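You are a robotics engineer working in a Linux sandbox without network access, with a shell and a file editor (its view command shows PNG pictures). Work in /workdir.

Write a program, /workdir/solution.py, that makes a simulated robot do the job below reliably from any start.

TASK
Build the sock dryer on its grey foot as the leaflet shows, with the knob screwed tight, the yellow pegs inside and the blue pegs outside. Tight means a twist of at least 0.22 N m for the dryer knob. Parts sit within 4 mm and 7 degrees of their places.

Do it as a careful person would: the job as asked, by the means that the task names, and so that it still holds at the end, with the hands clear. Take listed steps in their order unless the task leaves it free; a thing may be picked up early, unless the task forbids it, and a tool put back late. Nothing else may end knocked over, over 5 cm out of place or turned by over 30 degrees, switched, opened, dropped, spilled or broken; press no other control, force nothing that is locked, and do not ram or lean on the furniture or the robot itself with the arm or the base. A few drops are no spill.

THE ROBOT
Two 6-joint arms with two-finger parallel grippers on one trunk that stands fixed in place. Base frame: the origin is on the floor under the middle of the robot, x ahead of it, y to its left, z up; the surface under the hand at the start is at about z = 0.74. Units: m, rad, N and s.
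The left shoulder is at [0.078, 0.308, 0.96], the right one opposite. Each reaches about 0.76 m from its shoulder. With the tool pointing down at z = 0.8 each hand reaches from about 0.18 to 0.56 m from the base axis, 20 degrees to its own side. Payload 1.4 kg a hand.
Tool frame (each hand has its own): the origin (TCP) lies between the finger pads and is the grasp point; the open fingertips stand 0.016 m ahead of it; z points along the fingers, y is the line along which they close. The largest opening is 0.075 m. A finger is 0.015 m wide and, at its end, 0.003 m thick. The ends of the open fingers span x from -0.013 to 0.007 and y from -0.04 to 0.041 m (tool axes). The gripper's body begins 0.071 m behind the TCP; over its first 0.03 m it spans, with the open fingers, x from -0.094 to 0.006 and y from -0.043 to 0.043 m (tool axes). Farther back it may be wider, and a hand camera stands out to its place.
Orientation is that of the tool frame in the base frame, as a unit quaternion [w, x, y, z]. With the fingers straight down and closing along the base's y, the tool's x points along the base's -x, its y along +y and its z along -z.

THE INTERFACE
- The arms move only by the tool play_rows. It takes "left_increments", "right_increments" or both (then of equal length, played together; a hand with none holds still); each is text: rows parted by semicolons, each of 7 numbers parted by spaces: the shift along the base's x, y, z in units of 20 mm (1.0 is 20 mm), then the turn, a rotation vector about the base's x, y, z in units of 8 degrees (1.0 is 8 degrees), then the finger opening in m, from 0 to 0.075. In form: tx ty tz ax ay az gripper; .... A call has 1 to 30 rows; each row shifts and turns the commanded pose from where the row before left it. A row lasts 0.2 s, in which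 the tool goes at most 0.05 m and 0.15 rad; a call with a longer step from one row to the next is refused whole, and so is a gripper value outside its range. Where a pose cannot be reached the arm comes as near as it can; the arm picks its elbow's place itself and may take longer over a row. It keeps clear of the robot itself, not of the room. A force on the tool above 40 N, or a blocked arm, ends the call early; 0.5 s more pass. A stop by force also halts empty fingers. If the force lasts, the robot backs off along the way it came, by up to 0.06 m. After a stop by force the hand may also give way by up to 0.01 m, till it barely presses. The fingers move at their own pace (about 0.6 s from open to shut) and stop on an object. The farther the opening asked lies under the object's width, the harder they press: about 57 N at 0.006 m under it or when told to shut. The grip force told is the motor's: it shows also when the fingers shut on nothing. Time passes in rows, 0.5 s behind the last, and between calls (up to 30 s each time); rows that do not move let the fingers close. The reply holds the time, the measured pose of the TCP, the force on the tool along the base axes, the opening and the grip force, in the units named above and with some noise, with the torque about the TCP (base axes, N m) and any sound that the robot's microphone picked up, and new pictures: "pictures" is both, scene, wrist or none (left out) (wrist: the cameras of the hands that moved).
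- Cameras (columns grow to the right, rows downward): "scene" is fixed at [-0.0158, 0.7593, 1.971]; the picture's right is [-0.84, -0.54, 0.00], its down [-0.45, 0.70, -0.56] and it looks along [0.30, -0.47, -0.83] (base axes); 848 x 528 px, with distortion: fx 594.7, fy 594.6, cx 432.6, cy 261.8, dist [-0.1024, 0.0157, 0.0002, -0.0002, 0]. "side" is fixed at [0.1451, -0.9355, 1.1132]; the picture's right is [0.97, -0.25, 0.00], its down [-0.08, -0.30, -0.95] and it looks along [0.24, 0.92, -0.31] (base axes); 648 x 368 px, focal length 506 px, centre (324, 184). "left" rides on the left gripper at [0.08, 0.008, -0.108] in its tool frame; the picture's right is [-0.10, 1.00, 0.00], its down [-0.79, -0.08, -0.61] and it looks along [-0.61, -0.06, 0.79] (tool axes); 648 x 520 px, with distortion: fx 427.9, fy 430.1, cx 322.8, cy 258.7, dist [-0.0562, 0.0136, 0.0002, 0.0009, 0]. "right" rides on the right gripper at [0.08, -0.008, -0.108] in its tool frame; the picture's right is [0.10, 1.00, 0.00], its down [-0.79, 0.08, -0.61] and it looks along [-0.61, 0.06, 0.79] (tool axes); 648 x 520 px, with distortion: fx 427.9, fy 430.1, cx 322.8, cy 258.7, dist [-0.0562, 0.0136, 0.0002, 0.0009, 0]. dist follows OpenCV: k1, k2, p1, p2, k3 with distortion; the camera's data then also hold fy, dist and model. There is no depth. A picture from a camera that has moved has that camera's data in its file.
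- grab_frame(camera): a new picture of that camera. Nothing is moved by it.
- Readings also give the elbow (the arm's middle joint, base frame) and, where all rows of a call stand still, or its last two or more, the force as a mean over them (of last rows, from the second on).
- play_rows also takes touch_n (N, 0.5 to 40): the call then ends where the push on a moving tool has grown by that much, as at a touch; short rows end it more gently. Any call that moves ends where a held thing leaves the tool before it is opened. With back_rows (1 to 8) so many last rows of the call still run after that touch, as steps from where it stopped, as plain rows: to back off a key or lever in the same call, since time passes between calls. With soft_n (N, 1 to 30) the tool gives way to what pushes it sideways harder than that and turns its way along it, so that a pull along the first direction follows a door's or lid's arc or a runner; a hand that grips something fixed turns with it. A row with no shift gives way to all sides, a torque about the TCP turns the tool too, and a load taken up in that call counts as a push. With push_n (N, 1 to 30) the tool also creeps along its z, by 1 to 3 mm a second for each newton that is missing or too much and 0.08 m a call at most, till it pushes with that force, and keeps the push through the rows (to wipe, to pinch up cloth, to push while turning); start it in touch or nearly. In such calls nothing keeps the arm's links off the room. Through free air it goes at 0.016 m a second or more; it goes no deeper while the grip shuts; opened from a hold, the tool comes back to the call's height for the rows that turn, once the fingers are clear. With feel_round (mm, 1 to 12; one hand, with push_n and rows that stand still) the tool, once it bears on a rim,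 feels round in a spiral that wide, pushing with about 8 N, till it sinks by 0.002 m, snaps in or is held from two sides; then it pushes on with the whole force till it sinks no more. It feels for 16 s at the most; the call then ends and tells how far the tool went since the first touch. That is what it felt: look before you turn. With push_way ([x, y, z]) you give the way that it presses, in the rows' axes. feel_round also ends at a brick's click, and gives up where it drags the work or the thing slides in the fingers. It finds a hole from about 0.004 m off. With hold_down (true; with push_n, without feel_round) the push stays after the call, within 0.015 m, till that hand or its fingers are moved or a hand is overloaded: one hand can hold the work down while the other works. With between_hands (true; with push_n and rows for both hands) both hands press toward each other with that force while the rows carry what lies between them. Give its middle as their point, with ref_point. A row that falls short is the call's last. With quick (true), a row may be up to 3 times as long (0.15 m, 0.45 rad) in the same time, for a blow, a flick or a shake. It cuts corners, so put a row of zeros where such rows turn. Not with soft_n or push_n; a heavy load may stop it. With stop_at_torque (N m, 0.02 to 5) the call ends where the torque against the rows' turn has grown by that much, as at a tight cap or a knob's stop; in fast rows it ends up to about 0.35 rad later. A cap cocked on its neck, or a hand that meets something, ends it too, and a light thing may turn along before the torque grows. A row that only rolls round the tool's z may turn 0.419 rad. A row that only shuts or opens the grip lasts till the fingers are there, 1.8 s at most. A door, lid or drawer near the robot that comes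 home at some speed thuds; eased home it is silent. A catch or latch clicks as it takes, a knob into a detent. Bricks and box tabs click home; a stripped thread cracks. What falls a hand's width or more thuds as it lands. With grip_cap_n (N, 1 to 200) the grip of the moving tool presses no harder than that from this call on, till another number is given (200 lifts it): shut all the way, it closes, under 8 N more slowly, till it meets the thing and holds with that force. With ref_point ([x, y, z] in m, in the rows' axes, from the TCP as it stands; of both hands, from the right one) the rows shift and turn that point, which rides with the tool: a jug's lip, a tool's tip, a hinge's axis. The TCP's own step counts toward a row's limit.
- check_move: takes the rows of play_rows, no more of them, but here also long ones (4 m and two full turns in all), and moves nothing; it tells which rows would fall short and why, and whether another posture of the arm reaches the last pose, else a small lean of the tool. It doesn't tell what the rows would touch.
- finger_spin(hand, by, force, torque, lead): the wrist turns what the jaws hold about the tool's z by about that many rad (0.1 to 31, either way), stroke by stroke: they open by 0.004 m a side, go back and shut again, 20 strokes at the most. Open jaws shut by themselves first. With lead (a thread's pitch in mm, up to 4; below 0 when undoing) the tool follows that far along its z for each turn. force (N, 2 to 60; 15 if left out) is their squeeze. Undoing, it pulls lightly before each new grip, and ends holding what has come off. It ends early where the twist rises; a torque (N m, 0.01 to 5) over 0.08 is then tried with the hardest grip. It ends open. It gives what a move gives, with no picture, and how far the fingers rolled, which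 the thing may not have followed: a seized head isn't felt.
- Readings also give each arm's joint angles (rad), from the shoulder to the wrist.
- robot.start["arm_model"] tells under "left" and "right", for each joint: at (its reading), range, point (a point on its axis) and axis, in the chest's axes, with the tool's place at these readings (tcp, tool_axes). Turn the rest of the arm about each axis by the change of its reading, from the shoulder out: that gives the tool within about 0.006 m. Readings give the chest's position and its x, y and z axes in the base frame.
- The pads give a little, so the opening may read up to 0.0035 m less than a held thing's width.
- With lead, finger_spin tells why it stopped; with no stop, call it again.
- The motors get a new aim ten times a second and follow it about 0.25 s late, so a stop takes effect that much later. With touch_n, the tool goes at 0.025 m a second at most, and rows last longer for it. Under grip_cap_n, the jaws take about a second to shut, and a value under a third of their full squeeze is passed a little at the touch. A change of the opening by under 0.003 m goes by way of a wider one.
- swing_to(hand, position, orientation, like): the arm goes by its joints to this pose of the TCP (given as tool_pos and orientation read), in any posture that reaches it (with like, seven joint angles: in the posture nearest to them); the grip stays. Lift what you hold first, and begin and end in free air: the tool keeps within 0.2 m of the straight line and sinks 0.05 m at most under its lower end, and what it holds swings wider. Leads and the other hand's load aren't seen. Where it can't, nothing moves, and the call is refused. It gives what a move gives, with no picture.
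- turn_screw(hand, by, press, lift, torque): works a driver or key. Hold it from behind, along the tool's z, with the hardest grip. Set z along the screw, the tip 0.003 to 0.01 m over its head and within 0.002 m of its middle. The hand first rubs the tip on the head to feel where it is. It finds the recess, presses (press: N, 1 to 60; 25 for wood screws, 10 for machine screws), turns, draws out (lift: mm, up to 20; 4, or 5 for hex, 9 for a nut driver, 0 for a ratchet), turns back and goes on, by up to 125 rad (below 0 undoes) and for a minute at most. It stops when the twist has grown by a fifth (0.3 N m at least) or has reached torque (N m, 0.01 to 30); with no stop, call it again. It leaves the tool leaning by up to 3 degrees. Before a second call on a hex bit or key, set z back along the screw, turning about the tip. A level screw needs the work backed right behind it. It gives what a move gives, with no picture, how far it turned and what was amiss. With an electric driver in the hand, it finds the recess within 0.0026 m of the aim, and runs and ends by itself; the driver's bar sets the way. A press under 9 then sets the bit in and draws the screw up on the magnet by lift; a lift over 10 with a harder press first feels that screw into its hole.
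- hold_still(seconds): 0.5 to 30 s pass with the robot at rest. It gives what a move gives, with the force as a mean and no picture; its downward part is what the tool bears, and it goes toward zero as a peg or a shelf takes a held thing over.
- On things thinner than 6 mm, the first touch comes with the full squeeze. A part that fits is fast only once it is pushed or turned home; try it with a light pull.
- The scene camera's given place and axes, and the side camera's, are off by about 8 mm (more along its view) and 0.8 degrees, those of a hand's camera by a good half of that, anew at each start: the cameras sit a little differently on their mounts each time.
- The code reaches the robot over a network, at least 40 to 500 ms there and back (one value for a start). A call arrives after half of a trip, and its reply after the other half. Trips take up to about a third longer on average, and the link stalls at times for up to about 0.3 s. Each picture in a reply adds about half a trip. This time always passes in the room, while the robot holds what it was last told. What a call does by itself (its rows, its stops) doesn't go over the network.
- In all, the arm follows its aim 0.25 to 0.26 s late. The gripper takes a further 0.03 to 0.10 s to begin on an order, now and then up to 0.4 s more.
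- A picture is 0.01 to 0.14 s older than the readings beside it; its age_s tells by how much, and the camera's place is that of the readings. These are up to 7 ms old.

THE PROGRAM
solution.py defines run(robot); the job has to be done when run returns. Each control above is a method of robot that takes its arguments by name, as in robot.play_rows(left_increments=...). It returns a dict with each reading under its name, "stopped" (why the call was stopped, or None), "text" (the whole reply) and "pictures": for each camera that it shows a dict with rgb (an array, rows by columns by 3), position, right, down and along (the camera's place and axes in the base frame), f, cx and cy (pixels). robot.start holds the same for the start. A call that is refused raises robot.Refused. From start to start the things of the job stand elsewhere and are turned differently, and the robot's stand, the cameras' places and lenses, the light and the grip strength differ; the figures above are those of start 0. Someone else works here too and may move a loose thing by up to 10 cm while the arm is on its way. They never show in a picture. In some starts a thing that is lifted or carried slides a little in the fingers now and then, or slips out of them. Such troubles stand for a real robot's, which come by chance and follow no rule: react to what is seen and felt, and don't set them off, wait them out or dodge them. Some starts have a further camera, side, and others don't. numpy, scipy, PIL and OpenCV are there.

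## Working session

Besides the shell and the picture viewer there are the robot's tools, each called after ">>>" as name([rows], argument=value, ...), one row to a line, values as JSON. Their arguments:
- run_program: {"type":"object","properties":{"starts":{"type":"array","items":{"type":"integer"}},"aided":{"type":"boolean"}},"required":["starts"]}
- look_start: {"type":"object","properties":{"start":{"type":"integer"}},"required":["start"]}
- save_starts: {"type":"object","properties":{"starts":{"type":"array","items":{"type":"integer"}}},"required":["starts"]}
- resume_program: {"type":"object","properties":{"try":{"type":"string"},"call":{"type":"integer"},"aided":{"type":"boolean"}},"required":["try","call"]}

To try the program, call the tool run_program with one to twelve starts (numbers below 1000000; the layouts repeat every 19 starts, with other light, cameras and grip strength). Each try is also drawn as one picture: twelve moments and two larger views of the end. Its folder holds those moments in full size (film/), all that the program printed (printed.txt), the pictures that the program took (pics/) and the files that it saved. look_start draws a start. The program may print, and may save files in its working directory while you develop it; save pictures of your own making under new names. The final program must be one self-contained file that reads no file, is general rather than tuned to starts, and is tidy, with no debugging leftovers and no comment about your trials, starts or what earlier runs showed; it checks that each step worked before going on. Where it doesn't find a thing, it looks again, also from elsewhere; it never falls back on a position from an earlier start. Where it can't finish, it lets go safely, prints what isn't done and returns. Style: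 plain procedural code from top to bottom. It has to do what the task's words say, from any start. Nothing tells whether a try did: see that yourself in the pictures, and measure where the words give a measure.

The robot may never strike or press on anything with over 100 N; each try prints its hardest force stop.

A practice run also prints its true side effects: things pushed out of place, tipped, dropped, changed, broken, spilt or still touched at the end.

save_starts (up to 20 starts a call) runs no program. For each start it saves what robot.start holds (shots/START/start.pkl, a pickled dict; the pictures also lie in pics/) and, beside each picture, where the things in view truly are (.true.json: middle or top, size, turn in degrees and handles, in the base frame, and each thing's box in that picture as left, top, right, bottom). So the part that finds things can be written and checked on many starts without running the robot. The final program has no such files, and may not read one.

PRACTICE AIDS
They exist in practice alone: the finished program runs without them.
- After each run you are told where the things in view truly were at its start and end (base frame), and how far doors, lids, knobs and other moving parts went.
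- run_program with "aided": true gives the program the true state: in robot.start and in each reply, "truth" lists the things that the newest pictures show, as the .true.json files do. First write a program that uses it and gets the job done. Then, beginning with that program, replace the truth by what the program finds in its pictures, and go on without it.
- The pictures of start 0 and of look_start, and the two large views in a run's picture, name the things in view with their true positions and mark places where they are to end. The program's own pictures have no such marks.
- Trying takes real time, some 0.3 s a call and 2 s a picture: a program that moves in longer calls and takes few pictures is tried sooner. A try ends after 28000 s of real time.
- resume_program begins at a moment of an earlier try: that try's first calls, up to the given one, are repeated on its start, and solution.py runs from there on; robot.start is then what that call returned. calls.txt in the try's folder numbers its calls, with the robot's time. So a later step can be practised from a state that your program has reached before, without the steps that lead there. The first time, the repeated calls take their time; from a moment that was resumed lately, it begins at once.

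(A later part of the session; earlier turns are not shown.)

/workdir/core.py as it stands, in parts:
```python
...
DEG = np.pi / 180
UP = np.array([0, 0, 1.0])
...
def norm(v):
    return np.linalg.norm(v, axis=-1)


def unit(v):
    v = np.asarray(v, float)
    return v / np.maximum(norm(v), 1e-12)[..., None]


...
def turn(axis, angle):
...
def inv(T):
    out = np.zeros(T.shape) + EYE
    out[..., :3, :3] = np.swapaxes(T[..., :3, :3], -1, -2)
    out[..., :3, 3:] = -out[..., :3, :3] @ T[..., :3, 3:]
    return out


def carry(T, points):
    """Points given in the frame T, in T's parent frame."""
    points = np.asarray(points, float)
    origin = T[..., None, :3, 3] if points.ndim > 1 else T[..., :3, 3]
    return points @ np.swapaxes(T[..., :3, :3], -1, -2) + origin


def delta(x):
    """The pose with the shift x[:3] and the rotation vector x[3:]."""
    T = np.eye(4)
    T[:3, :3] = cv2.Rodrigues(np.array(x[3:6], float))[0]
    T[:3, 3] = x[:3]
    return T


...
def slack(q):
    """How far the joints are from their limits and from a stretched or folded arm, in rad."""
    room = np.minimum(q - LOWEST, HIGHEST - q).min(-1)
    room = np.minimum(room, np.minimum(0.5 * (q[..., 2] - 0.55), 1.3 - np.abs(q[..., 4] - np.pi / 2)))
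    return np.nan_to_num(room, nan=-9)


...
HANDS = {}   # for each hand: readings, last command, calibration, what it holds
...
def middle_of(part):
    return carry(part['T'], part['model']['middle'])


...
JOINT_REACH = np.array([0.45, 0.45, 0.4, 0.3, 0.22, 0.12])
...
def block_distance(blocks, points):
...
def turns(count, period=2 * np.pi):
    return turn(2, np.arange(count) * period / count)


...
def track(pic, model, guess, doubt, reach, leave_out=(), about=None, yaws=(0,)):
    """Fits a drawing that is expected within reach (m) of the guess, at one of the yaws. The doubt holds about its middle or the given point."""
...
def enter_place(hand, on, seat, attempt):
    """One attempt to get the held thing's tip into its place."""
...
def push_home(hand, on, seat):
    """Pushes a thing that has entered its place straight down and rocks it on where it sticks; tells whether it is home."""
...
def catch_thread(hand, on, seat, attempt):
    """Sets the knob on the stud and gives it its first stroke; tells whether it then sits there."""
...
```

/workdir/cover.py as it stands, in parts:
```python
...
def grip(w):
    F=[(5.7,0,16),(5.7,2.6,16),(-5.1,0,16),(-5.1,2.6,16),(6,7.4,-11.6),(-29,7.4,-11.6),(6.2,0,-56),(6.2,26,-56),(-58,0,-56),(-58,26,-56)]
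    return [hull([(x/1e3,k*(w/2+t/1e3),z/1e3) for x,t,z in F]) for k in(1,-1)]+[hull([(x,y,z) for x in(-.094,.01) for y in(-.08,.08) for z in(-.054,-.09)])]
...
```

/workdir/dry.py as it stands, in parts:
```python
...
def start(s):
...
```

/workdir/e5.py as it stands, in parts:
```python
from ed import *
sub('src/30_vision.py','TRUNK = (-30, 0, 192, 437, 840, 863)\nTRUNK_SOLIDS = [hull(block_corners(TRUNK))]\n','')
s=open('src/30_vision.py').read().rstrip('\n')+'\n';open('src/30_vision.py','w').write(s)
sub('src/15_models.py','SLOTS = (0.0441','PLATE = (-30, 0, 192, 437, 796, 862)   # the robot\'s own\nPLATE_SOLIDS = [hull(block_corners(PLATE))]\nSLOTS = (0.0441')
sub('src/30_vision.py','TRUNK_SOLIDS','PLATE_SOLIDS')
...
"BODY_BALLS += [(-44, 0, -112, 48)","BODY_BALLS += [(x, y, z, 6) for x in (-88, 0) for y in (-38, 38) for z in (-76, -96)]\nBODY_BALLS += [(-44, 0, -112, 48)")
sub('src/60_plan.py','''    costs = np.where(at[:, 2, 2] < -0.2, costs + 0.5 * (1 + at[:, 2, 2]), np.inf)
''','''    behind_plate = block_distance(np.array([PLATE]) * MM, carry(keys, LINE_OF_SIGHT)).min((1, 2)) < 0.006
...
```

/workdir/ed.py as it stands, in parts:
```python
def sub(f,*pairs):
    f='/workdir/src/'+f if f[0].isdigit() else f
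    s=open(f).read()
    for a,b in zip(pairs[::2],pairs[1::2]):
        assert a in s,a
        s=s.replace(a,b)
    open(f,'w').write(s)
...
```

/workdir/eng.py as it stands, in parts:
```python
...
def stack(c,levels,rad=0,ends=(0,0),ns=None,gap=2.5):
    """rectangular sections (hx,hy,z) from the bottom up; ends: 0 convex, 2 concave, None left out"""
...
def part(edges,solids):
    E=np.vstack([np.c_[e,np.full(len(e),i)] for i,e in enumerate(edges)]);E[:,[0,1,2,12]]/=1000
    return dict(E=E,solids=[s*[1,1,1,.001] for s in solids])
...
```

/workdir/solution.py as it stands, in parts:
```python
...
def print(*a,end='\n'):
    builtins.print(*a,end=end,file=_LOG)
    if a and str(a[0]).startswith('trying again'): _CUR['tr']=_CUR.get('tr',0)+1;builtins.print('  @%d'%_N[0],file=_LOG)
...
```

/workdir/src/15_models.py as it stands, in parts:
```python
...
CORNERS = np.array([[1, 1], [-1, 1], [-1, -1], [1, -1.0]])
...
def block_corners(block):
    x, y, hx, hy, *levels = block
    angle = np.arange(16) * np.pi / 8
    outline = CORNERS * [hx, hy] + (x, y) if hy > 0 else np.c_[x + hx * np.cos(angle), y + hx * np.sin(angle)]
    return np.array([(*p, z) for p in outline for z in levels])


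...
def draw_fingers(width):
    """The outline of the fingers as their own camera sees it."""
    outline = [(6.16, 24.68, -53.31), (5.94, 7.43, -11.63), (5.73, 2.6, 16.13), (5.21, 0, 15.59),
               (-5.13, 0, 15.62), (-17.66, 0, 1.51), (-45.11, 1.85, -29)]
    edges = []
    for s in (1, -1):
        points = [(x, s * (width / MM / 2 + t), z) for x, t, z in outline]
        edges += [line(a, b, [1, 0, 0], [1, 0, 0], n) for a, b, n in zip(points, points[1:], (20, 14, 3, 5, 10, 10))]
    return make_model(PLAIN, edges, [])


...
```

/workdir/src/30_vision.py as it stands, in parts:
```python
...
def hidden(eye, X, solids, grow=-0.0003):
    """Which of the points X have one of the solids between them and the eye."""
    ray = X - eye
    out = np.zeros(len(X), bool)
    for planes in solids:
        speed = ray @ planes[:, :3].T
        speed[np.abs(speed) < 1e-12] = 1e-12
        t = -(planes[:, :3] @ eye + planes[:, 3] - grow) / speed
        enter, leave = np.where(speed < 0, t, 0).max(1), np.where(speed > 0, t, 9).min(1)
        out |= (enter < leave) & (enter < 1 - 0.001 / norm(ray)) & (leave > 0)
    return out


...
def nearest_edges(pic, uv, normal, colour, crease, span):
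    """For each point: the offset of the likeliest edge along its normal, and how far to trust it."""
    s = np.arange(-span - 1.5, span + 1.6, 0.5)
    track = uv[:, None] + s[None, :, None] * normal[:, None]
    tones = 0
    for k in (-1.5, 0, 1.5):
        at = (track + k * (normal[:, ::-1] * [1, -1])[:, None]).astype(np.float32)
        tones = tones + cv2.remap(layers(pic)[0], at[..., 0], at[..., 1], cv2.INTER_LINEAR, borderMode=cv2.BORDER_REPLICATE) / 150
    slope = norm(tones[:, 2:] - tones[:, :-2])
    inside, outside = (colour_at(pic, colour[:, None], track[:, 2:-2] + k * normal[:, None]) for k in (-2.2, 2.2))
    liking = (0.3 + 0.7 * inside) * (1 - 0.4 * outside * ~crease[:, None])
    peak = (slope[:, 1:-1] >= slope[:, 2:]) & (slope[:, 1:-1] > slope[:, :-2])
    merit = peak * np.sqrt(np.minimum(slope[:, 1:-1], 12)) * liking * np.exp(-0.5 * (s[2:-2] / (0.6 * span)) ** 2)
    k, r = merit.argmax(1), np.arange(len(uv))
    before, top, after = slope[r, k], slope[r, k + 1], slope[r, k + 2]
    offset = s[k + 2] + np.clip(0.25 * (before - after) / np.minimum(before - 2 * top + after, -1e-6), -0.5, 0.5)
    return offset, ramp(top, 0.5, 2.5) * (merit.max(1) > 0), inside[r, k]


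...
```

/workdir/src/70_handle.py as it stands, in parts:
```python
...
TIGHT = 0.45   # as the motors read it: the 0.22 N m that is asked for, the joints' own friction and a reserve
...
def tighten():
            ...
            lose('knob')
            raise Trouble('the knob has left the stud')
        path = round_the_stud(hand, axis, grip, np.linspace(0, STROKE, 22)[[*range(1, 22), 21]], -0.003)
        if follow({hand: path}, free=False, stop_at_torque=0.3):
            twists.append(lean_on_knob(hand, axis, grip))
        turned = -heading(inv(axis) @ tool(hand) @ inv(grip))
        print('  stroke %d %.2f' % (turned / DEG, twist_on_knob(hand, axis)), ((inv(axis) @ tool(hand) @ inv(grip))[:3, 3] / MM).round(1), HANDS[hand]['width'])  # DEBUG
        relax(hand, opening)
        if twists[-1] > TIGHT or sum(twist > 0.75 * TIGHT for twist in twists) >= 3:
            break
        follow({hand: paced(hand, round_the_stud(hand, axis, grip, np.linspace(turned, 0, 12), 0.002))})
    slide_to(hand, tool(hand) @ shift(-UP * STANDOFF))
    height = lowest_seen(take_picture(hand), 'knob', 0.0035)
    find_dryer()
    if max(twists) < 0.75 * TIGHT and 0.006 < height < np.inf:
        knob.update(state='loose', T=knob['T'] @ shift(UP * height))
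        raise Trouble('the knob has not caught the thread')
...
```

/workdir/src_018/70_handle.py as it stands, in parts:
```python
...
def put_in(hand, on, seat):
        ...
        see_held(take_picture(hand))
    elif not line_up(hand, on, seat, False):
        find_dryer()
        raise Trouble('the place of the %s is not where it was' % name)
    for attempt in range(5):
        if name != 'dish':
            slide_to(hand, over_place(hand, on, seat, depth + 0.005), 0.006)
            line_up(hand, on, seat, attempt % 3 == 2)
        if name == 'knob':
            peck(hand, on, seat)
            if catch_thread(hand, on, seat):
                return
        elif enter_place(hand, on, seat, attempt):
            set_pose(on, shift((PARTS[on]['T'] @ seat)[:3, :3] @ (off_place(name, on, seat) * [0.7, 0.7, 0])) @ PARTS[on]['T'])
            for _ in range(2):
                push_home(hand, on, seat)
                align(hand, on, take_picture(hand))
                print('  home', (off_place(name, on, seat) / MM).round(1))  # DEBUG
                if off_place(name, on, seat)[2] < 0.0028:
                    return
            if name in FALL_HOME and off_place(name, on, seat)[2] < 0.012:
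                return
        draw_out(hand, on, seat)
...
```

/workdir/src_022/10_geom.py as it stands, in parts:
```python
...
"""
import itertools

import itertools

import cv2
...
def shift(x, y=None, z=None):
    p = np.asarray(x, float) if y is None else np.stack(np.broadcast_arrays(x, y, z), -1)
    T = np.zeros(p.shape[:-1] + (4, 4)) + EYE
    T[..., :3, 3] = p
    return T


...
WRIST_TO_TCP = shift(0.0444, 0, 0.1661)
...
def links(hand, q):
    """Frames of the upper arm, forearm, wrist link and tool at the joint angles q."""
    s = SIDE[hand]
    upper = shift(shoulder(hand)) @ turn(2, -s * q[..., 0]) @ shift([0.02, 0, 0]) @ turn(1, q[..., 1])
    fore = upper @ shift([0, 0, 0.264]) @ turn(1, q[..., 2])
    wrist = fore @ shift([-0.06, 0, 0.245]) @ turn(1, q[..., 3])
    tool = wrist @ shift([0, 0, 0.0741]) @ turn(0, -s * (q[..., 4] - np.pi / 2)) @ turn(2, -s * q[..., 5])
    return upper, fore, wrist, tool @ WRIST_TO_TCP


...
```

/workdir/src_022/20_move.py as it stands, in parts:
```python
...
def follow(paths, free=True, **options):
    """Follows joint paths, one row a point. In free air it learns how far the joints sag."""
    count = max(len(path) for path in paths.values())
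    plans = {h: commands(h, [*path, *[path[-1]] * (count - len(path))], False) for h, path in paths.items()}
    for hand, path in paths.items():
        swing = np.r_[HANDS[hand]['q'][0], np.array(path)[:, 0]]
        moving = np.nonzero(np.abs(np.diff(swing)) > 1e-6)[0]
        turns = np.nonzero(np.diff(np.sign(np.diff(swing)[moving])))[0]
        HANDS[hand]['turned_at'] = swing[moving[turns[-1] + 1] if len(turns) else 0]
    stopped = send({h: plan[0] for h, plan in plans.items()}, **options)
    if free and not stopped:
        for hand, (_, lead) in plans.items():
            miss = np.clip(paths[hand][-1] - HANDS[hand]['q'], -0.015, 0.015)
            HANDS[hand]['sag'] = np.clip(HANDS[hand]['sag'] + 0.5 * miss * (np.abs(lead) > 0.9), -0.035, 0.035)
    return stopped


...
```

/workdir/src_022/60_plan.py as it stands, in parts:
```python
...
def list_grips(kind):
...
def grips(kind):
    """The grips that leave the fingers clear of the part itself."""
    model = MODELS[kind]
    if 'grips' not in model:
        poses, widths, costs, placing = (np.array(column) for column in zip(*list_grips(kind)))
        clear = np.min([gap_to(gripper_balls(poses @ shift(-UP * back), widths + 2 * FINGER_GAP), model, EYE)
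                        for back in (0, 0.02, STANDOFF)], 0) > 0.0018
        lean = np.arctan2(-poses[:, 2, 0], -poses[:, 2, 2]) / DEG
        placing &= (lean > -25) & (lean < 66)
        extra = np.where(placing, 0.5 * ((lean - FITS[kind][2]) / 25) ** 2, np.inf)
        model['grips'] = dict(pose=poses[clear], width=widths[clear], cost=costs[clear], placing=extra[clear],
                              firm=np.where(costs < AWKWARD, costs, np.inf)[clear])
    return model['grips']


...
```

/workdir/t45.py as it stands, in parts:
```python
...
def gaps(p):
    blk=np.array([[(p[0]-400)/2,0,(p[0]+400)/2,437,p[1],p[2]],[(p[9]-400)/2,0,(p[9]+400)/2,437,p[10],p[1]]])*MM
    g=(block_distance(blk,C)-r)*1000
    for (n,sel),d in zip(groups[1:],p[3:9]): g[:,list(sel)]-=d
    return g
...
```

```bash
cd /workdir && cat src/40_room.py; cat > final.py <<'E'
"""builds solution.py without debug lines and lints it"""
import glob,ast,re,sys,builtins,collections
src=''.join(l for f in sorted(glob.glob('/workdir/src/[0-9]*.py')) for l in open(f) if '# DEBUG' not in l)
open('/workdir/v/final.py' if 'check' in sys.argv else '/workdir/solution.py','w').write(src)
tree=ast.parse(src);loads=collections.Counter(n.id for n in ast.walk(tree) if isinstance(n,ast.Name) and isinstance(n.ctx,ast.Load))
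top=set()
for n in tree.body:
    names=[n.name] if isinstance(n,(ast.FunctionDef,ast.ClassDef)) else [a.asname or a.name for a in n.names] if isinstance(n,(ast.Import,ast.ImportFrom)) else [m.id for t in getattr(n,'targets',[]) for m in ast.walk(t) if isinstance(m,ast.Name)]
    for k in names:
        if k in top: print('twice',k)
        top.add(k)
        if not loads[k] and k!='run': print('unused',k)
for f in tree.body:
    if isinstance(f,ast.FunctionDef):
        st={n.id for n in ast.walk(f) if isinstance(n,ast.Name) and isinstance(n.ctx,ast.Store)}|{a.arg for a in ast.walk(f) if isinstance(a,ast.arg)}|{g.name for g in ast.walk(f) if isinstance(g,(ast.FunctionDef,ast.ExceptHandler))}
        ld={n.id for n in ast.walk(f) if isinstance(n,ast.Name) and isinstance(n.ctx,ast.Load)}
        if st-ld-{'_',f.name,None}: print(f.name,'unused',st-ld-{'_',f.name})
        if ld-st-top-set(dir(builtins)): print(f.name,'UNDEFINED',ld-st-top-set(dir(builtins)))
        if (st&top)-{f.name}: print(f.name,'shadows',(st&top)-{f.name})
L=src.splitlines();print(len(L),'lines;',{w:sum(len(l)>w for l in L) for w in(120,130,140,150)})
E
python final.py check
```

```text
# ---------------------------------------------------------------- keeping clear of things
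# The hand and what it holds are balls (x, y, z, radius); all else is blocks.

FINGER_ROWS = [(14.5, -5.5, 5, 1.5), (9, -10.5, 4.3, 2), (2, -15, 3.7, 2.6), (-6, -22, 3, 3.3), (-15, -29, 2, 4.5),
               (-26, -38, 0, 6.8), (-39, -52, -3, 9.5), (-54, -74, -6, 12.5)]
FINGER_BALLS = [(x, s * r, z, r) for s in (1, -1) for z, a, b, r in FINGER_ROWS for x in np.linspace(a, b, 4)]
BODY_BALLS = [(x, y, -75, 15) for x in (-74, -54, -34, -14) for y in (-36, -12, 12, 36)]
BODY_BALLS += [(x, y, z, 6) for x in (-88, 0) for y in (-38, 38) for z in (-76, -96)]
BODY_BALLS += [(-44, 0, -112, 48), (-44, 0, -165, 46), (82, 0, -118, 24), (48, 0, -118, 18), (17, 0, -113, 20)]
HAND_BALLS = np.array(FINGER_BALLS + BODY_BALLS) * MM
FINGER_SIDES = np.r_[np.sign(HAND_BALLS[:len(FINGER_BALLS), 1]), np.zeros(len(BODY_BALLS))]
FOREARM_BALLS = np.outer(np.linspace(0, 1, 6), [-0.06, 0, 0.245])
MOTOR_BALLS = np.array([(-0.072, 0, 0.078), (-0.068, 0, 0.04), (-0.035, 0, 0.035)])
ABOVE_GRIPPER = slice(len(HAND_BALLS) - 5, None)
# the table, the wall, the robot's plate, column and shoulders, and the neighbours' things to the left and right
ROOM = np.array([(500, 0, 600, 1500, 500, 740), (1040, 0, 200, 1500, 500, 1800), np.add(PLATE, (0, 0, 9, 0, -5, 0)), (0, 0, 60, 0, 800, 1800),
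                 (60, 300, 55, 0, 800, 1000), (60, -300, 55, 0, 800, 1000), (500, 950, 600, 300, 500, 800),
                 (500, -910, 600, 300, 500, 840)]) * MM
HOME = {hand: pointing([0.24, 0.46 * s, 0.97], 35 * DEG * s, 0) for hand, s in SIDE.items()}
JOINT_REACH = np.array([0.45, 0.45, 0.4, 0.3, 0.22, 0.12])
DRAWN_IN = np.array([0, -0.15, 1.5, 1.0, 1.57, 0])   # joint angles that hold the hand high


def stuffing(model):
    """Balls that fill a model."""
    if 'balls' not in model:
        balls = []
        for x, y, hx, hy, z0, z1 in model['blocks']:
            half = np.array([hx, hy if hy > 0 else hx, (z1 - z0) / 2])
            r = min(half.min(), 0.008)
            pitch = max(1.5 * r, 0.17 * min(half[:2]))
            grid = np.stack(np.meshgrid(*[np.linspace(r - h, h - r, int(np.ceil(2 * (h - r) / pitch - 0.2)) + 1)
                                          for h in half]), -1).reshape(-1, 3)
            if hy <= 0:
                out = norm(grid[:, :2])
                grid = (grid * np.c_[np.tile(np.minimum(1, (hx - r) / (out + 1e-9))[:, None], 2), np.ones(len(out))])[out >= -hy]
            balls.append(np.c_[grid + [x, y, (z0 + z1) / 2], np.full(len(grid), r)])
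        model['balls'] = np.vstack(balls)
    return model['balls']


def gripper_balls(T, opening):
    """Centres and radii of the gripper's balls at the tool poses T."""
    spread = np.multiply.outer(np.asarray(opening) / 2, FINGER_SIDES)[..., None] * [0, 1, 0]
    return carry(T, HAND_BALLS[:, :3] + spread), HAND_BALLS[:, 3]


def load_balls(name, T):
    balls = stuffing(PARTS[name]['model'])
    return carry(T, balls[:, :3]), balls[:, 3]


def together(*sets):
    return np.concatenate([s[0] for s in sets], -2), np.concatenate([s[1] for s in sets])


def arm_balls(hand, q, T, opening):
    _, fore, wrist, _ = links(hand, q)
    return together(gripper_balls(T, opening), (carry(fore, FOREARM_BALLS), np.full(len(FOREARM_BALLS), 0.05)),
                    (carry(wrist, MOTOR_BALLS), np.full(len(MOTOR_BALLS), 0.037)))


def present_balls(hand, q):
    """The arm at the joint angles q, with its present opening and load."""
    H, T = HANDS[hand], tool_at(hand, q)
    balls = arm_balls(hand, q, T, H['width'])
    return together(balls, load_balls(H['holds'], T @ H['grasp'])) if H['holds'] else balls


def block_distance(blocks, points):
    best = np.full(points.shape[:-1], 9.0)
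    for x, y, hx, hy, z0, z1 in blocks:
        dx, dy, c = points[..., 0] - x, points[..., 1] - y, np.abs(points[..., 2] - (z0 + z1) / 2) - (z1 - z0) / 2
        if hy > 0:
            a, b = np.abs(dx) - hx, np.abs(dy) - hy
        else:
            a = np.hypot(dx, dy) - hx
            b = -hy - hx - a if hy < 0 else a * 0 - 1
        outside = np.sqrt(np.maximum(a, 0) ** 2 + np.maximum(b, 0) ** 2 + np.maximum(c, 0) ** 2)
        best = np.minimum(best, outside + np.minimum(np.maximum(np.maximum(a, b), c), 0))
    return best


def gap_to(balls, model, T):
    """For each pose, the gap between the balls and a thing; gaps over 5 cm all count the same."""
    centres, radii = balls
    gaps = np.full(centres.shape[:-1], 0.05)
    near = ((centres - carry(T, model['middle'])) ** 2).sum(-1) < (model['size'] + 0.05 + radii) ** 2
    if near.any():
        gaps[near] = block_distance(model['blocks'], carry(inv(T), centres[near])) - np.broadcast_to(radii, near.shape)[near]
    return np.minimum(gaps.min(-1), 0.05)


def gap_between(balls, others):
    """The same for two sets of balls."""
    (a, ra), (b, rb) = balls, others
    square = (a * a).sum(-1)[..., :, None] + (b * b).sum(-1)[..., None, :] - 2 * a @ np.swapaxes(b, -1, -2)
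    return np.minimum((np.sqrt(np.maximum(square, 0)) - ra[:, None] - rb).min((-1, -2)), 0.05)


def clearance(balls, ignore=(), room=ROOM):
    gaps = [gap_to(balls, part['model'], part['T']) for name, part in PARTS.items()
            if name not in ignore and part['state'] != 'held']
    return np.min(gaps + [(block_distance(room, balls[0]) - balls[1]).min(-1, initial=0.05)], 0)


def gap_to_other_hand(hand, balls):
    """The robot wants more room between its own arms than the balls say."""
    return gap_between(balls, present_balls(OTHER[hand], HANDS[OTHER[hand]]['q'])) - 0.004


def travel_gap(hand, q):
    balls = present_balls(hand, q)
    return np.minimum(clearance(balls), gap_to_other_hand(hand, balls))


def route(hand, goal, margin):
    """Corners of a free joint path to the goal, or None. Two trees of free ways grow from its ends till they meet."""
    ends = np.array([HANDS[hand]['q'], goal])
    end_gaps, end_places = travel_gap(hand, ends), tool_at(hand, ends)[:, :3, 3]

    def free_part(a, b):
        """The points from a toward b that can be reached, and whether b is among them."""
        way = np.linspace(a, b, int(np.abs((b - a) * JOINT_REACH).sum() / 0.014) + 3)
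        for first in range(1, len(way), 16):
            q = way[first:first + 16]
            away = norm(tool_at(hand, q)[:, None, :3, 3] - end_places)
            free = travel_gap(hand, q) >= np.minimum(margin, (end_gaps - 0.0015 + 8 * margin * away).min(1))
            if not free.all():
                return way[:first + free.argmin()], False
        return way, True

    def grow(tree, target):
        nearest = min(tree, key=lambda way: norm((way[-1] - target) * JOINT_REACH))
        points, arrived = free_part(nearest[-1], target)
        branches = [[*nearest, q] for q in (points[::-6] if arrived else points[-2:0:-6])]
        tree += branches
        return branches[0] if branches else None, arrived

    if free_part(*ends)[1]:
        return list(ends)
    random, trees = STATE['random'], [[[q]] for q in ends]
    targets = ends[0] + np.clip(random.uniform(-0.3, 1.3, (500, 1)), 0, 1) * (ends[1] - ends[0])
    targets += random.uniform(0, 1, (500, 1)) * (DRAWN_IN - targets) * [0, 1, 1, 0.5, 0.5, 0]
    targets += random.normal(size=(500, 6)) * [0.3, 0.3, 0.3, 0.35, 0.25, 0.3] * np.linspace(0.6, 2, 500)[:, None]
    for k, target in enumerate(targets[slack(targets) > 0.04]):
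        out, _ = grow(trees[k % 2], target)
        back, met = grow(trees[1 - k % 2], out[-1]) if out else (None, False)
        if met:
            way = out + back[-2::-1]
            return cut_corners(way[::-1] if k % 2 else way, lambda a, b: free_part(a, b)[1])
    return None


def cut_corners(way, is_free):
    for _ in range(2):
        points = [q for a, b in zip(way, way[1:]) for q in np.linspace(b, a, 4, endpoint=False)[::-1]]
        way, first = [way[0]], 0
        while first < len(points):
            first = next((k for k in range(len(points) - 1, first, -1) if is_free(way[-1], points[k])), first) + 1
            way.append(points[first - 1])
        way.reverse()
    return way


def travel(hand, T, may_park=True):
    """Takes the tool to the pose T by a free way; an idle hand that is in the way is parked first."""
    goal, other = joints_for(hand, T), OTHER[hand]
    if slack(goal) < 0:
        raise Trouble('out of reach')
    may_park = may_park and not HANDS[other]['holds'] and not parked(other)
    corners = None
    if not may_park or gap_to_other_hand(hand, present_balls(hand, goal)) > 0.012:
        corners = route(hand, goal, 0.022)
    if corners is None and may_park:
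        park(other)
    if corners is None and travel_gap(hand, goal) < -0.007:
        raise Trouble('no room at the goal')
    for margin in (0.022, 0.012, 0.005):
        corners = corners or route(hand, goal, margin)
    if corners is None:
        raise Trouble('no free way')
    legs = [paced(hand, leg, 0.026 if HANDS[hand]['holds'] else 0.036) for leg in zip(corners, corners[1:])]
    stopped = follow({hand: np.vstack([np.vstack([leg, leg[-1]]) for leg in legs])})
    if stopped:
        raise Trouble('stopped on the way: %s' % stopped)


def make_way(hand, path):
    """Parks the other hand if it is idle and the path leads toward it."""
    gaps = gap_to_other_hand(hand, present_balls(hand, np.array(path)))
    if gaps.min() < min(0.02, gaps[0] - 0.001) and not HANDS[OTHER[hand]]['holds']:
        park(OTHER[hand])


def parked(hand):
    return norm(tool(hand)[:3, 3] - HOME[hand][:3, 3]) < 0.03


def park(hand):
    if not parked(hand):
        travel(hand, HOME[hand], may_park=False)
twice itertools
links shadows {'tool'}
block_corners shadows {'outline'}
draw_fingers shadows {'outline'}
follow shadows {'turns'}
hidden shadows {'enter'}
nearest_edges shadows {'track'}
grips shadows {'column'}
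tighten shadows {'twist'}
2789 lines; {120: 91, 130: 39, 140: 16, 150: 5}
```

```bash
cd /workdir && python - <<'E'
from ed import sub
sub('src/10_geom.py',"import itertools\n\nimport itertools\n","import itertools\n",
"    tool = wrist @ shift([0, 0, 0.0741])","    flange = wrist @ shift([0, 0, 0.0741])","return upper, fore, wrist, tool @ WRIST_TO_TCP","return upper, fore, wrist, flange @ WRIST_TO_TCP")
sub('src/15_models.py',"    outline = CORNERS * [hx, hy]","    plan = CORNERS * [hx, hy]","for p in outline for z in levels","for p in plan for z in levels",
"    outline = [(6.16, 24.68, -53.31), (5.94, 7.43, -11.63), (5.73, 2.6, 16.13), (5.21, 0, 15.59),\n","    corners = [(6.16, 24.68, -53.31), (5.94, 7.43, -11.63), (5.73, 2.6, 16.13), (5.21, 0, 15.59),\n","for x, t, z in outline]","for x, t, z in corners]")
sub('src/20_move.py',"        turns = np.nonzero(np.diff(np.sign","        reversals = np.nonzero(np.diff(np.sign","swing[moving[turns[-1] + 1] if len(turns) else 0]","swing[moving[reversals[-1] + 1] if len(reversals) else 0]")
sub('src/30_vision.py',"        enter, leave = np.where","        entry, leave = np.where","(enter < leave) & (enter < 1","(entry < leave) & (entry < 1",
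"    track = uv[:, None]","    across = uv[:, None]","at = (track + k","at = (across + k","colour[:, None], track[:, 2:-2]","colour[:, None], across[:, 2:-2]")
sub('src/60_plan.py',"(np.array(column) for column in zip(*list_grips(kind)))","(np.array(values) for values in zip(*list_grips(kind)))")
sub('src/70_handle.py',"sum(twist > 0.75 * TIGHT for twist in twists)","sum(t > 0.75 * TIGHT for t in twists)")
E
cat > wrap.py <<'E'
"""wraps over-long lines inside brackets; the AST stays the same"""
import tokenize,io,ast,glob,sys
W=120
def wrap_once(src,skip):
    L=src.split('\n');T=list(tokenize.generate_tokens(io.StringIO(src).readline));stack=[];C={}
    for i,t in enumerate(T):
        row=t.start[0]
        if t.type==tokenize.OP and t.string in ')]}': stack.pop()
        if stack and i and T[i-1].end[0]==row and T[i-1].end[1]<t.start[1]:
            p=T[i-1];kind=None
            if t.type==tokenize.NAME and t.string in('for','if'): kind=0 if t.string=='for' else .5
            elif p.string==',': kind=.2
            elif t.string in('and','or','else'): kind=.6
            elif t.type==tokenize.OP and t.string in '+-@|&' and p.string not in ',(=' and T[i+1].start[1]>t.end[1]: kind=.8
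            if kind is not None and t.type!=tokenize.COMMENT: C.setdefault(row,[]).append((len(stack)+kind,t.start[1],stack[-1],T[i-1].end[1]))
        if t.type==tokenize.OP and t.string in '([{': stack.append(t.end[1])
    for row,l in enumerate(L,1):
        if len(l)>W and '# DEBUG' not in l and l not in skip:
            ok=[(d+(0 if ind+len(l)-col<=W else 3),-col,ind,end) for d,col,ind,end in C.get(row,[]) if end<=W and col-ind>22 and ind<70]
            if not ok: skip.add(l);continue
            _,col,ind,end=min(ok);L[row-1:row]=[l[:end],' '*ind+l[-col:]];return '\n'.join(L)
for f in sorted(glob.glob('src/*.py')):
    s0=s=open(f).read();skip=set()
    while (n:=wrap_once(s,skip)): s=n
    assert ast.dump(ast.parse(s))==ast.dump(ast.parse(s0));open(f,'w').write(s)
    for l in skip: print(f[4:6],l)
E
cp -r src src_prewrap; python wrap.py; python final.py check
```

```text
15     """A block (x, y, hx, hy, z0, z1) is a box; with hy = 0 a drum of radius hx; with hy < 0 a ring with the bore -hy."""
20                 H['sent'] = shift(H['sent'][:3, 3] + 0.02 * row[:3]) @ delta(np.r_[0, 0, 0, 8 * DEG * row[3:6]]) @ shift(-H['sent'][:3, 3]) @ H['sent']
30         shared = (np.abs((apart * other[:, 2:4]).sum(2)) < 2.5) & (norm(apart) < 12) & (np.abs(own[:, 2:4] @ other[:, 2:4].T) > 0.9)
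30         pic['layers'] = (cv2.GaussianBlur(tones, (0, 0), 0.6) * 50).astype(np.int16), (np.array(colours) * 255).astype(np.uint8)
30             weight = 0.5 * trust * share * (0.4 + 0.6 * inside) / (1 + ((J @ step - offset) / (0.25 * span)) ** 2) ** power
40         gaps[near] = block_distance(model['blocks'], carry(inv(T), centres[near])) - np.broadcast_to(radii, near.shape)[near]
50     merit = liking(unit(way)) - 1.5 * norm(way) - 0.25 * norm((q - HANDS[hand]['q']) * JOINT_REACH) + np.minimum(slack(q), 0.25)
50     """Adds the missing things of a kind. At first all lie as laid out; later they may have fallen, also into the dish."""
50     """Fits a drawing that is expected within reach (m) of the guess, at one of the yaws. The doubt holds about its middle or the given point."""
60     """Grips from all sides for a thing that lies on a floor, the fingertips just above that. Only those square to it are firm."""
60     """The tool poses at which a thing gripped at these is free: out of its hole, or off the table and from under the plate or the arms."""
60     """holds: each hand's grip. The cost of meeting with the thing at each pose T, and how near each comes to being possible."""
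70     """A blunt thing goes in edge first: it is tilted, drawn over the mouth and set upright. Tells whether it may have caught."""
70     if root == 'foot' and unit(carry(T, UP * 0.05) - pic['T'][:3, 3])[2] > -0.5:   # a flat view doesn't show how the socket is turned
70     """Finds a thing in the fingers, with either camera; it may have slid or swung in them. None if they are out of sight."""
70     nearer = sight * (sight @ (tip - before))   # a picture tells little about distance, unless the thing has plainly slid
70     """Pushes a thing that has entered its place straight down and rocks it on where it sticks; tells whether it is home."""
70     """Aims the soft arm through poses that may lie inside what it meets, while its load's tip pushes with these forces."""
70     """How far a thing is from where it is thought to be (about the point tip), and the spread of that. The hub's arms tell of it too."""
70         if catch_thread(hand, on, seat, attempt) if name == 'knob' else enter_place(hand, on, seat, attempt) and push_home(hand, on, seat):
70     """The least height over its place that pictures give for a fitted thing; it looks from new sides till that is low enough."""
80     spots = shift(places) @ turn(2, random.normal(0, turning, len(places))) @ shift(carry(pose, part['model']['middle']) * [-1, -1, 0]) @ pose
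80     """Draws a hand out of a tight place: empty fingers open a little; it goes up or back, or sideways if only the robot is near."""
80     liking = 4 * norm((places - middle_of(part))[:, :2]) + 3 * np.maximum(places[:, 0] - 0.42, 0) + 60 * (0.05 - gap) + 9 * (gap < 0.02)
80     """Lays down what a hand holds: where it is wanted, or in a pose in which it rests, or else as low as the hand can hold it."""
2853 lines; {120: 25, 130: 10, 140: 3, 150: 1}
```

```bash
cd /workdir && python - <<'E'
from ed import sub
sub('src/15_models.py','"""A block (x, y, hx, hy, z0, z1) is a box; with hy = 0 a drum of radius hx; with hy < 0 a ring with the bore -hy."""','"""A block (x, y, hx, hy, z0, z1) is a box; with hy = 0 a drum of radius hx; with hy < 0 a ring of bore -hy."""')
sub('src/20_move.py',"""                H['sent'] = shift(H['sent'][:3, 3] + 0.02 * row[:3]) @ delta(np.r_[0, 0, 0, 8 * DEG * row[3:6]]) @ shift(-H['sent'][:3, 3]) @ H['sent']
""","""                tcp = H['sent'][:3, 3]
                H['sent'] = delta(np.r_[tcp + 0.02 * row[:3], 8 * DEG * row[3:6]]) @ shift(-tcp) @ H['sent']
""")
sub('src/30_vision.py',"""        shared = (np.abs((apart * other[:, 2:4]).sum(2)) < 2.5) & (norm(apart) < 12) & (np.abs(own[:, 2:4] @ other[:, 2:4].T) > 0.9)
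""","""        parallel = np.abs(own[:, 2:4] @ other[:, 2:4].T) > 0.9
        shared = parallel & (np.abs((apart * other[:, 2:4]).sum(2)) < 2.5) & (norm(apart) < 12)
""","""        pic['layers'] = (cv2.GaussianBlur(tones, (0, 0), 0.6) * 50).astype(np.int16), (np.array(colours) * 255).astype(np.uint8)
""","""        pic['layers'] = ((cv2.GaussianBlur(tones, (0, 0), 0.6) * 50).astype(np.int16),
                         (np.array(colours) * 255).astype(np.uint8))
""","""            weight = 0.5 * trust * share * (0.4 + 0.6 * inside) / (1 + ((J @ step - offset) / (0.25 * span)) ** 2) ** power
""","""            misses = (J @ step - offset) / (0.25 * span)
            weight = 0.5 * trust * share * (0.4 + 0.6 * inside) / (1 + misses ** 2) ** power
""")
sub('src/40_room.py',"""        gaps[near] = block_distance(model['blocks'], carry(inv(T), centres[near])) - np.broadcast_to(radii, near.shape)[near]
""","""        distances = block_distance(model['blocks'], carry(inv(T), centres[near]))
        gaps[near] = distances - np.broadcast_to(radii, near.shape)[near]
""")
sub('src/50_find.py',"""    merit = liking(unit(way)) - 1.5 * norm(way) - 0.25 * norm((q - HANDS[hand]['q']) * JOINT_REACH) + np.minimum(slack(q), 0.25)
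""","""    effort = norm((q - HANDS[hand]['q']) * JOINT_REACH)
    merit = liking(unit(way)) - 1.5 * norm(way) - 0.25 * effort + np.minimum(slack(q), 0.25)
""",'"""Adds the missing things of a kind. At first all lie as laid out; later they may have fallen, also into the dish."""','"""Adds the missing things of a kind. At first all lie as laid out; later they may have fallen."""',
'"""Fits a drawing that is expected within reach (m) of the guess, at one of the yaws. The doubt holds about its middle or the given point."""','"""Fits a drawing that is expected within reach (m) of the guess, at one of the yaws.\n    The doubt holds about its middle or the given point."""')
sub('src/60_plan.py','"""Grips from all sides for a thing that lies on a floor, the fingertips just above that. Only those square to it are firm."""','"""Grips from all sides for a lying thing, the fingertips just above the floor. Only square ones are firm."""',
'"""The tool poses at which a thing gripped at these is free: out of its hole, or off the table and from under the plate or the arms."""','"""The tool poses at which a thing gripped at these is free: out of its hole, or off the table\n    and from under the plate or the dryer\'s arms."""',
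'"""holds: each hand\'s grip. The cost of meeting with the thing at each pose T, and how near each comes to being possible."""','"""The cost of meeting with the thing at each pose T, and how near each comes to being possible.\n    holds gives each hand\'s grip."""')
sub('src/70_handle.py','"""A blunt thing goes in edge first: it is tilted, drawn over the mouth and set upright. Tells whether it may have caught."""','"""A blunt thing goes in edge first: it is tilted, drawn over the mouth and set upright.\n    Tells whether it may have caught."""',
"""    if root == 'foot' and unit(carry(T, UP * 0.05) - pic['T'][:3, 3])[2] > -0.5:   # a flat view doesn't show how the socket is turned
""","""    # A flat view doesn't show how the socket is turned.
    if root == 'foot' and unit(carry(T, UP * 0.05) - pic['T'][:3, 3])[2] > -0.5:
""",'"""Finds a thing in the fingers, with either camera; it may have slid or swung in them. None if they are out of sight."""','"""Finds a thing in the fingers, with either camera; it may have slid or swung in them. None if out of sight."""',
"""    nearer = sight * (sight @ (tip - before))   # a picture tells little about distance, unless the thing has plainly slid
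""","""    # A picture tells little about distance, unless the thing has plainly slid.
    nearer = sight * (sight @ (tip - before))
""",'"""Pushes a thing that has entered its place straight down and rocks it on where it sticks; tells whether it is home."""','"""Pushes a thing that has entered its place down and rocks it on where it sticks; tells whether it is home."""',
'"""Aims the soft arm through poses that may lie inside what it meets, while its load\'s tip pushes with these forces."""','"""Aims the soft arm through poses that may lie inside what it meets; its load\'s tip pushes with these forces."""',
'"""How far a thing is from where it is thought to be (about the point tip), and the spread of that. The hub\'s arms tell of it too."""','"""How far a thing is from where it is thought to be (about the point tip), and the spread of that.\n    The hub\'s arms tell of it too."""',
"""        if catch_thread(hand, on, seat, attempt) if name == 'knob' else enter_place(hand, on, seat, attempt) and push_home(hand, on, seat):
            return
""","""        if name == 'knob':
            home = catch_thread(hand, on, seat, attempt)
        else:
            home = enter_place(hand, on, seat, attempt) and push_home(hand, on, seat)
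        if home:
            return
""",'"""The least height over its place that pictures give for a fitted thing; it looks from new sides till that is low enough."""','"""The least height over its place that pictures give for a fitted thing.\n    It looks from new sides till that is low enough."""')
sub('src/80_job.py',"""    spots = shift(places) @ turn(2, random.normal(0, turning, len(places))) @ shift(carry(pose, part['model']['middle']) * [-1, -1, 0]) @ pose
""","""    centred = shift(carry(pose, part['model']['middle']) * [-1, -1, 0]) @ pose
    spots = shift(places) @ turn(2, random.normal(0, turning, len(places))) @ centred
""",'"""Draws a hand out of a tight place: empty fingers open a little; it goes up or back, or sideways if only the robot is near."""','"""Draws a hand out of a tight place: up or back, or sideways if only the robot is near."""',
"""    liking = 4 * norm((places - middle_of(part))[:, :2]) + 3 * np.maximum(places[:, 0] - 0.42, 0) + 60 * (0.05 - gap) + 9 * (gap < 0.02)
    return spots[np.argsort(liking)""","""    costs = 4 * norm((places - middle_of(part))[:, :2]) + 3 * np.maximum(places[:, 0] - 0.42, 0)
    costs += 60 * (0.05 - gap) + 9 * (gap < 0.02)
    return spots[np.argsort(costs)""",'"""Lays down what a hand holds: where it is wanted, or in a pose in which it rests, or else as low as the hand can hold it."""','"""Lays down what a hand holds: where it is wanted, or in a pose in which it rests, or else as low as it can."""')
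E
python final.py check; python build.py x_dev.py; diff <(cat src_prewrap/[0-9]*.py) core.py | grep '^>' | sed -n '1,400p' | awk 'NR%9==0 || NR%9==1' | head -40
```

```text
2873 lines; {120: 0, 130: 0, 140: 0, 150: 0}
2897 lines
>     return np.c_[a + s[:, None] * (b - a),
>                               flanks(3.5, 196, 216, 5)],
>     return make_model(TEAL, [circle(28, 22, (1, 0), (0, 1), 56), circle(28, 0, (1, 0), (0, -1), 56),
>              circle(*dome[0], (1, 0), faces[0], 56), circle(*dome[1], *faces[:2], 44, kind=SMOOTH),
>              circle(*dome[2], *faces[1:], 22, kind=SMOOTH)]
>           (-68, 26, -56)]
> GRIPPER = [hull(np.array(FINGER) * [1, s, 1])
>             misses = (J @ step - offset) / (0.25 * span)
>             weight = 0.5 * trust * share * (0.4 + 0.6 * inside) / (1 + misses ** 2) ** power
>                              1.0)
>     pic.update(q=HANDS[hand]['q'], width=HANDS[hand]['width'], other_tool=tool(OTHER[hand]),
>     **{colour: either_way([lying(colour, turn(1, 92.5 * DEG) @ turn(2, np.pi / 2), 5.9),
>                            lying(colour, turn(1, 83 * DEG), 7.6)])
>                        mark=None,
>             match = match + sign * cv2.filter2D(amount.astype(np.float32), -1, kernel,
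>                                  np.zeros(3))) @ R
>     effort = norm((q - HANDS[hand]['q']) * JOINT_REACH)
>     """Grips from all sides for a lying thing, the fingertips just above the floor. Only square ones are firm."""
>                 [g for x in all_round[3::6] for s in (1, -1)
>     total = stance_costs(hand, keys, np.repeat(widths + 0.008, len(goals)), np.repeat(costs, len(goals)), [name], count,
>                          least)
>                       gap_between((taking[0][:, :1], taking[1]), giving).min(1))
>     costs = placing_costs(hand, name, table['pose'][some], table['width'][some],
>             H.update(holds=name, held_width=H['width'], slips_at=0.004 if awkward else H['width'] - 0.005,
>                      grasp=inv(grip @ delta(off * [1, 0, 1, 0, 1, 0])))
>     _, number, T = plan_meeting(name, giver, inv(H['grasp']), H['held_width'], takes, costs,
>                                 8) if len(takes) else (0, None, None)
>     costs = placing_costs(hand, H['holds'], grip[None], np.array([H['held_width']]), np.zeros(1), goals_for(kind),
>                           least=-0.001)[0]
>                                   + UP * twisting * norm(way) * np.sin(1.5 * angle), sideways * way - down * UP)
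>     """Pushes a thing that has entered its place down and rocks it on where it sticks; tells whether it is home."""
>     """The least height over its place that pictures give for a fitted thing.
>     It looks from new sides till that is low enough."""
>     if root == 'foot' and unit(carry(T, UP * 0.05) - pic['T'][:3, 3])[2] > -0.5:
>     follow({hand: round_the_stud(hand, PARTS[on]['T'] @ seat, inv(H['grasp']),
>     return np.where(gaps[1:].min(0) < gaps[0] - 0.001, gaps[1:].min(0),
>                     0.05), gap_to((sites[:, None] + balls[:, :3], balls[:, 3]), part['model'], part['T'])
>               for roll in (-40, 0, 40)]
>         costs = stance_costs(hand, np.stack([at, at @ shift(-UP * STANDOFF), shift(UP * 0.04) @ at], 1),
```

```bash
cd /workdir; ls; wc -l src/*; python final.py check
```

```text
__pycache__
build.py
cal1.pkl
cal1.py
cal1.txt
cal2.py
cal3.pkl
cal3.py
cal4.pkl
cal4.py
col1.py
core.py
core_old.py
cover.py
d1.txt
d2.txt
dev.py
dry.py
dry.txt
du.py
e1.py
e2.py
e3.py
e4.py
e5.py
ed.py
eng.py
final.py
fr1.py
fr2.py
geo.py
kin.py
lg.py
log.txt
models.py
ov.py
p.prof
pics
runs
sheet.py
shots
solution.py
src
src_018
src_019
src_021
src_022
src_prewrap
start0
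t1.pkl
t1.py
t10.py
t11.py
t12.py
t13.py
t14.pkl
t14.py
t15.py
t16.py
t17.py
t18.py
t19.py
t2.py
t20.py
t21.py
t22.py
t23.py
t24.py
t3.py
t30.py
t31.py
t32.py
t33.py
t34.py
t35.py
t36.py
t37.py
t38.py
t39.py
t4.py
t40.py
t41.py
t42.py
t43.py
t44.py
t45.py
t46.py
t5.py
t50.py
t51.py
t52.py
t53.py
t54.py
t55.py
t56.py
t57.py
t58.py
t6.py
t60.py
t61.py
t62.py
t63.py
t64.py
t65.py
t66.py
t67.py
t7.py
t70.py
t71.py
t72.py
t73.py
t74.py
t75.py
t76.py
t8.pkl
t8.py
t9.py
texts.txt
tools_list.py
util.py
v
wrap.py
x_chk.py
x_dev.py
x_lab.py
x_play.py
x_survey.py
   156 src/10_geom.py
   228 src/15_models.py
   207 src/20_move.py
   258 src/30_vision.py
    86 src/35_calibrate.py
   207 src/40_room.py
   389 src/50_find.py
   266 src/60_plan.py
   737 src/70_handle.py
   363 src/80_job.py
  2897 total
2873 lines; {120: 0, 130: 0, 140: 0, 150: 0}
```

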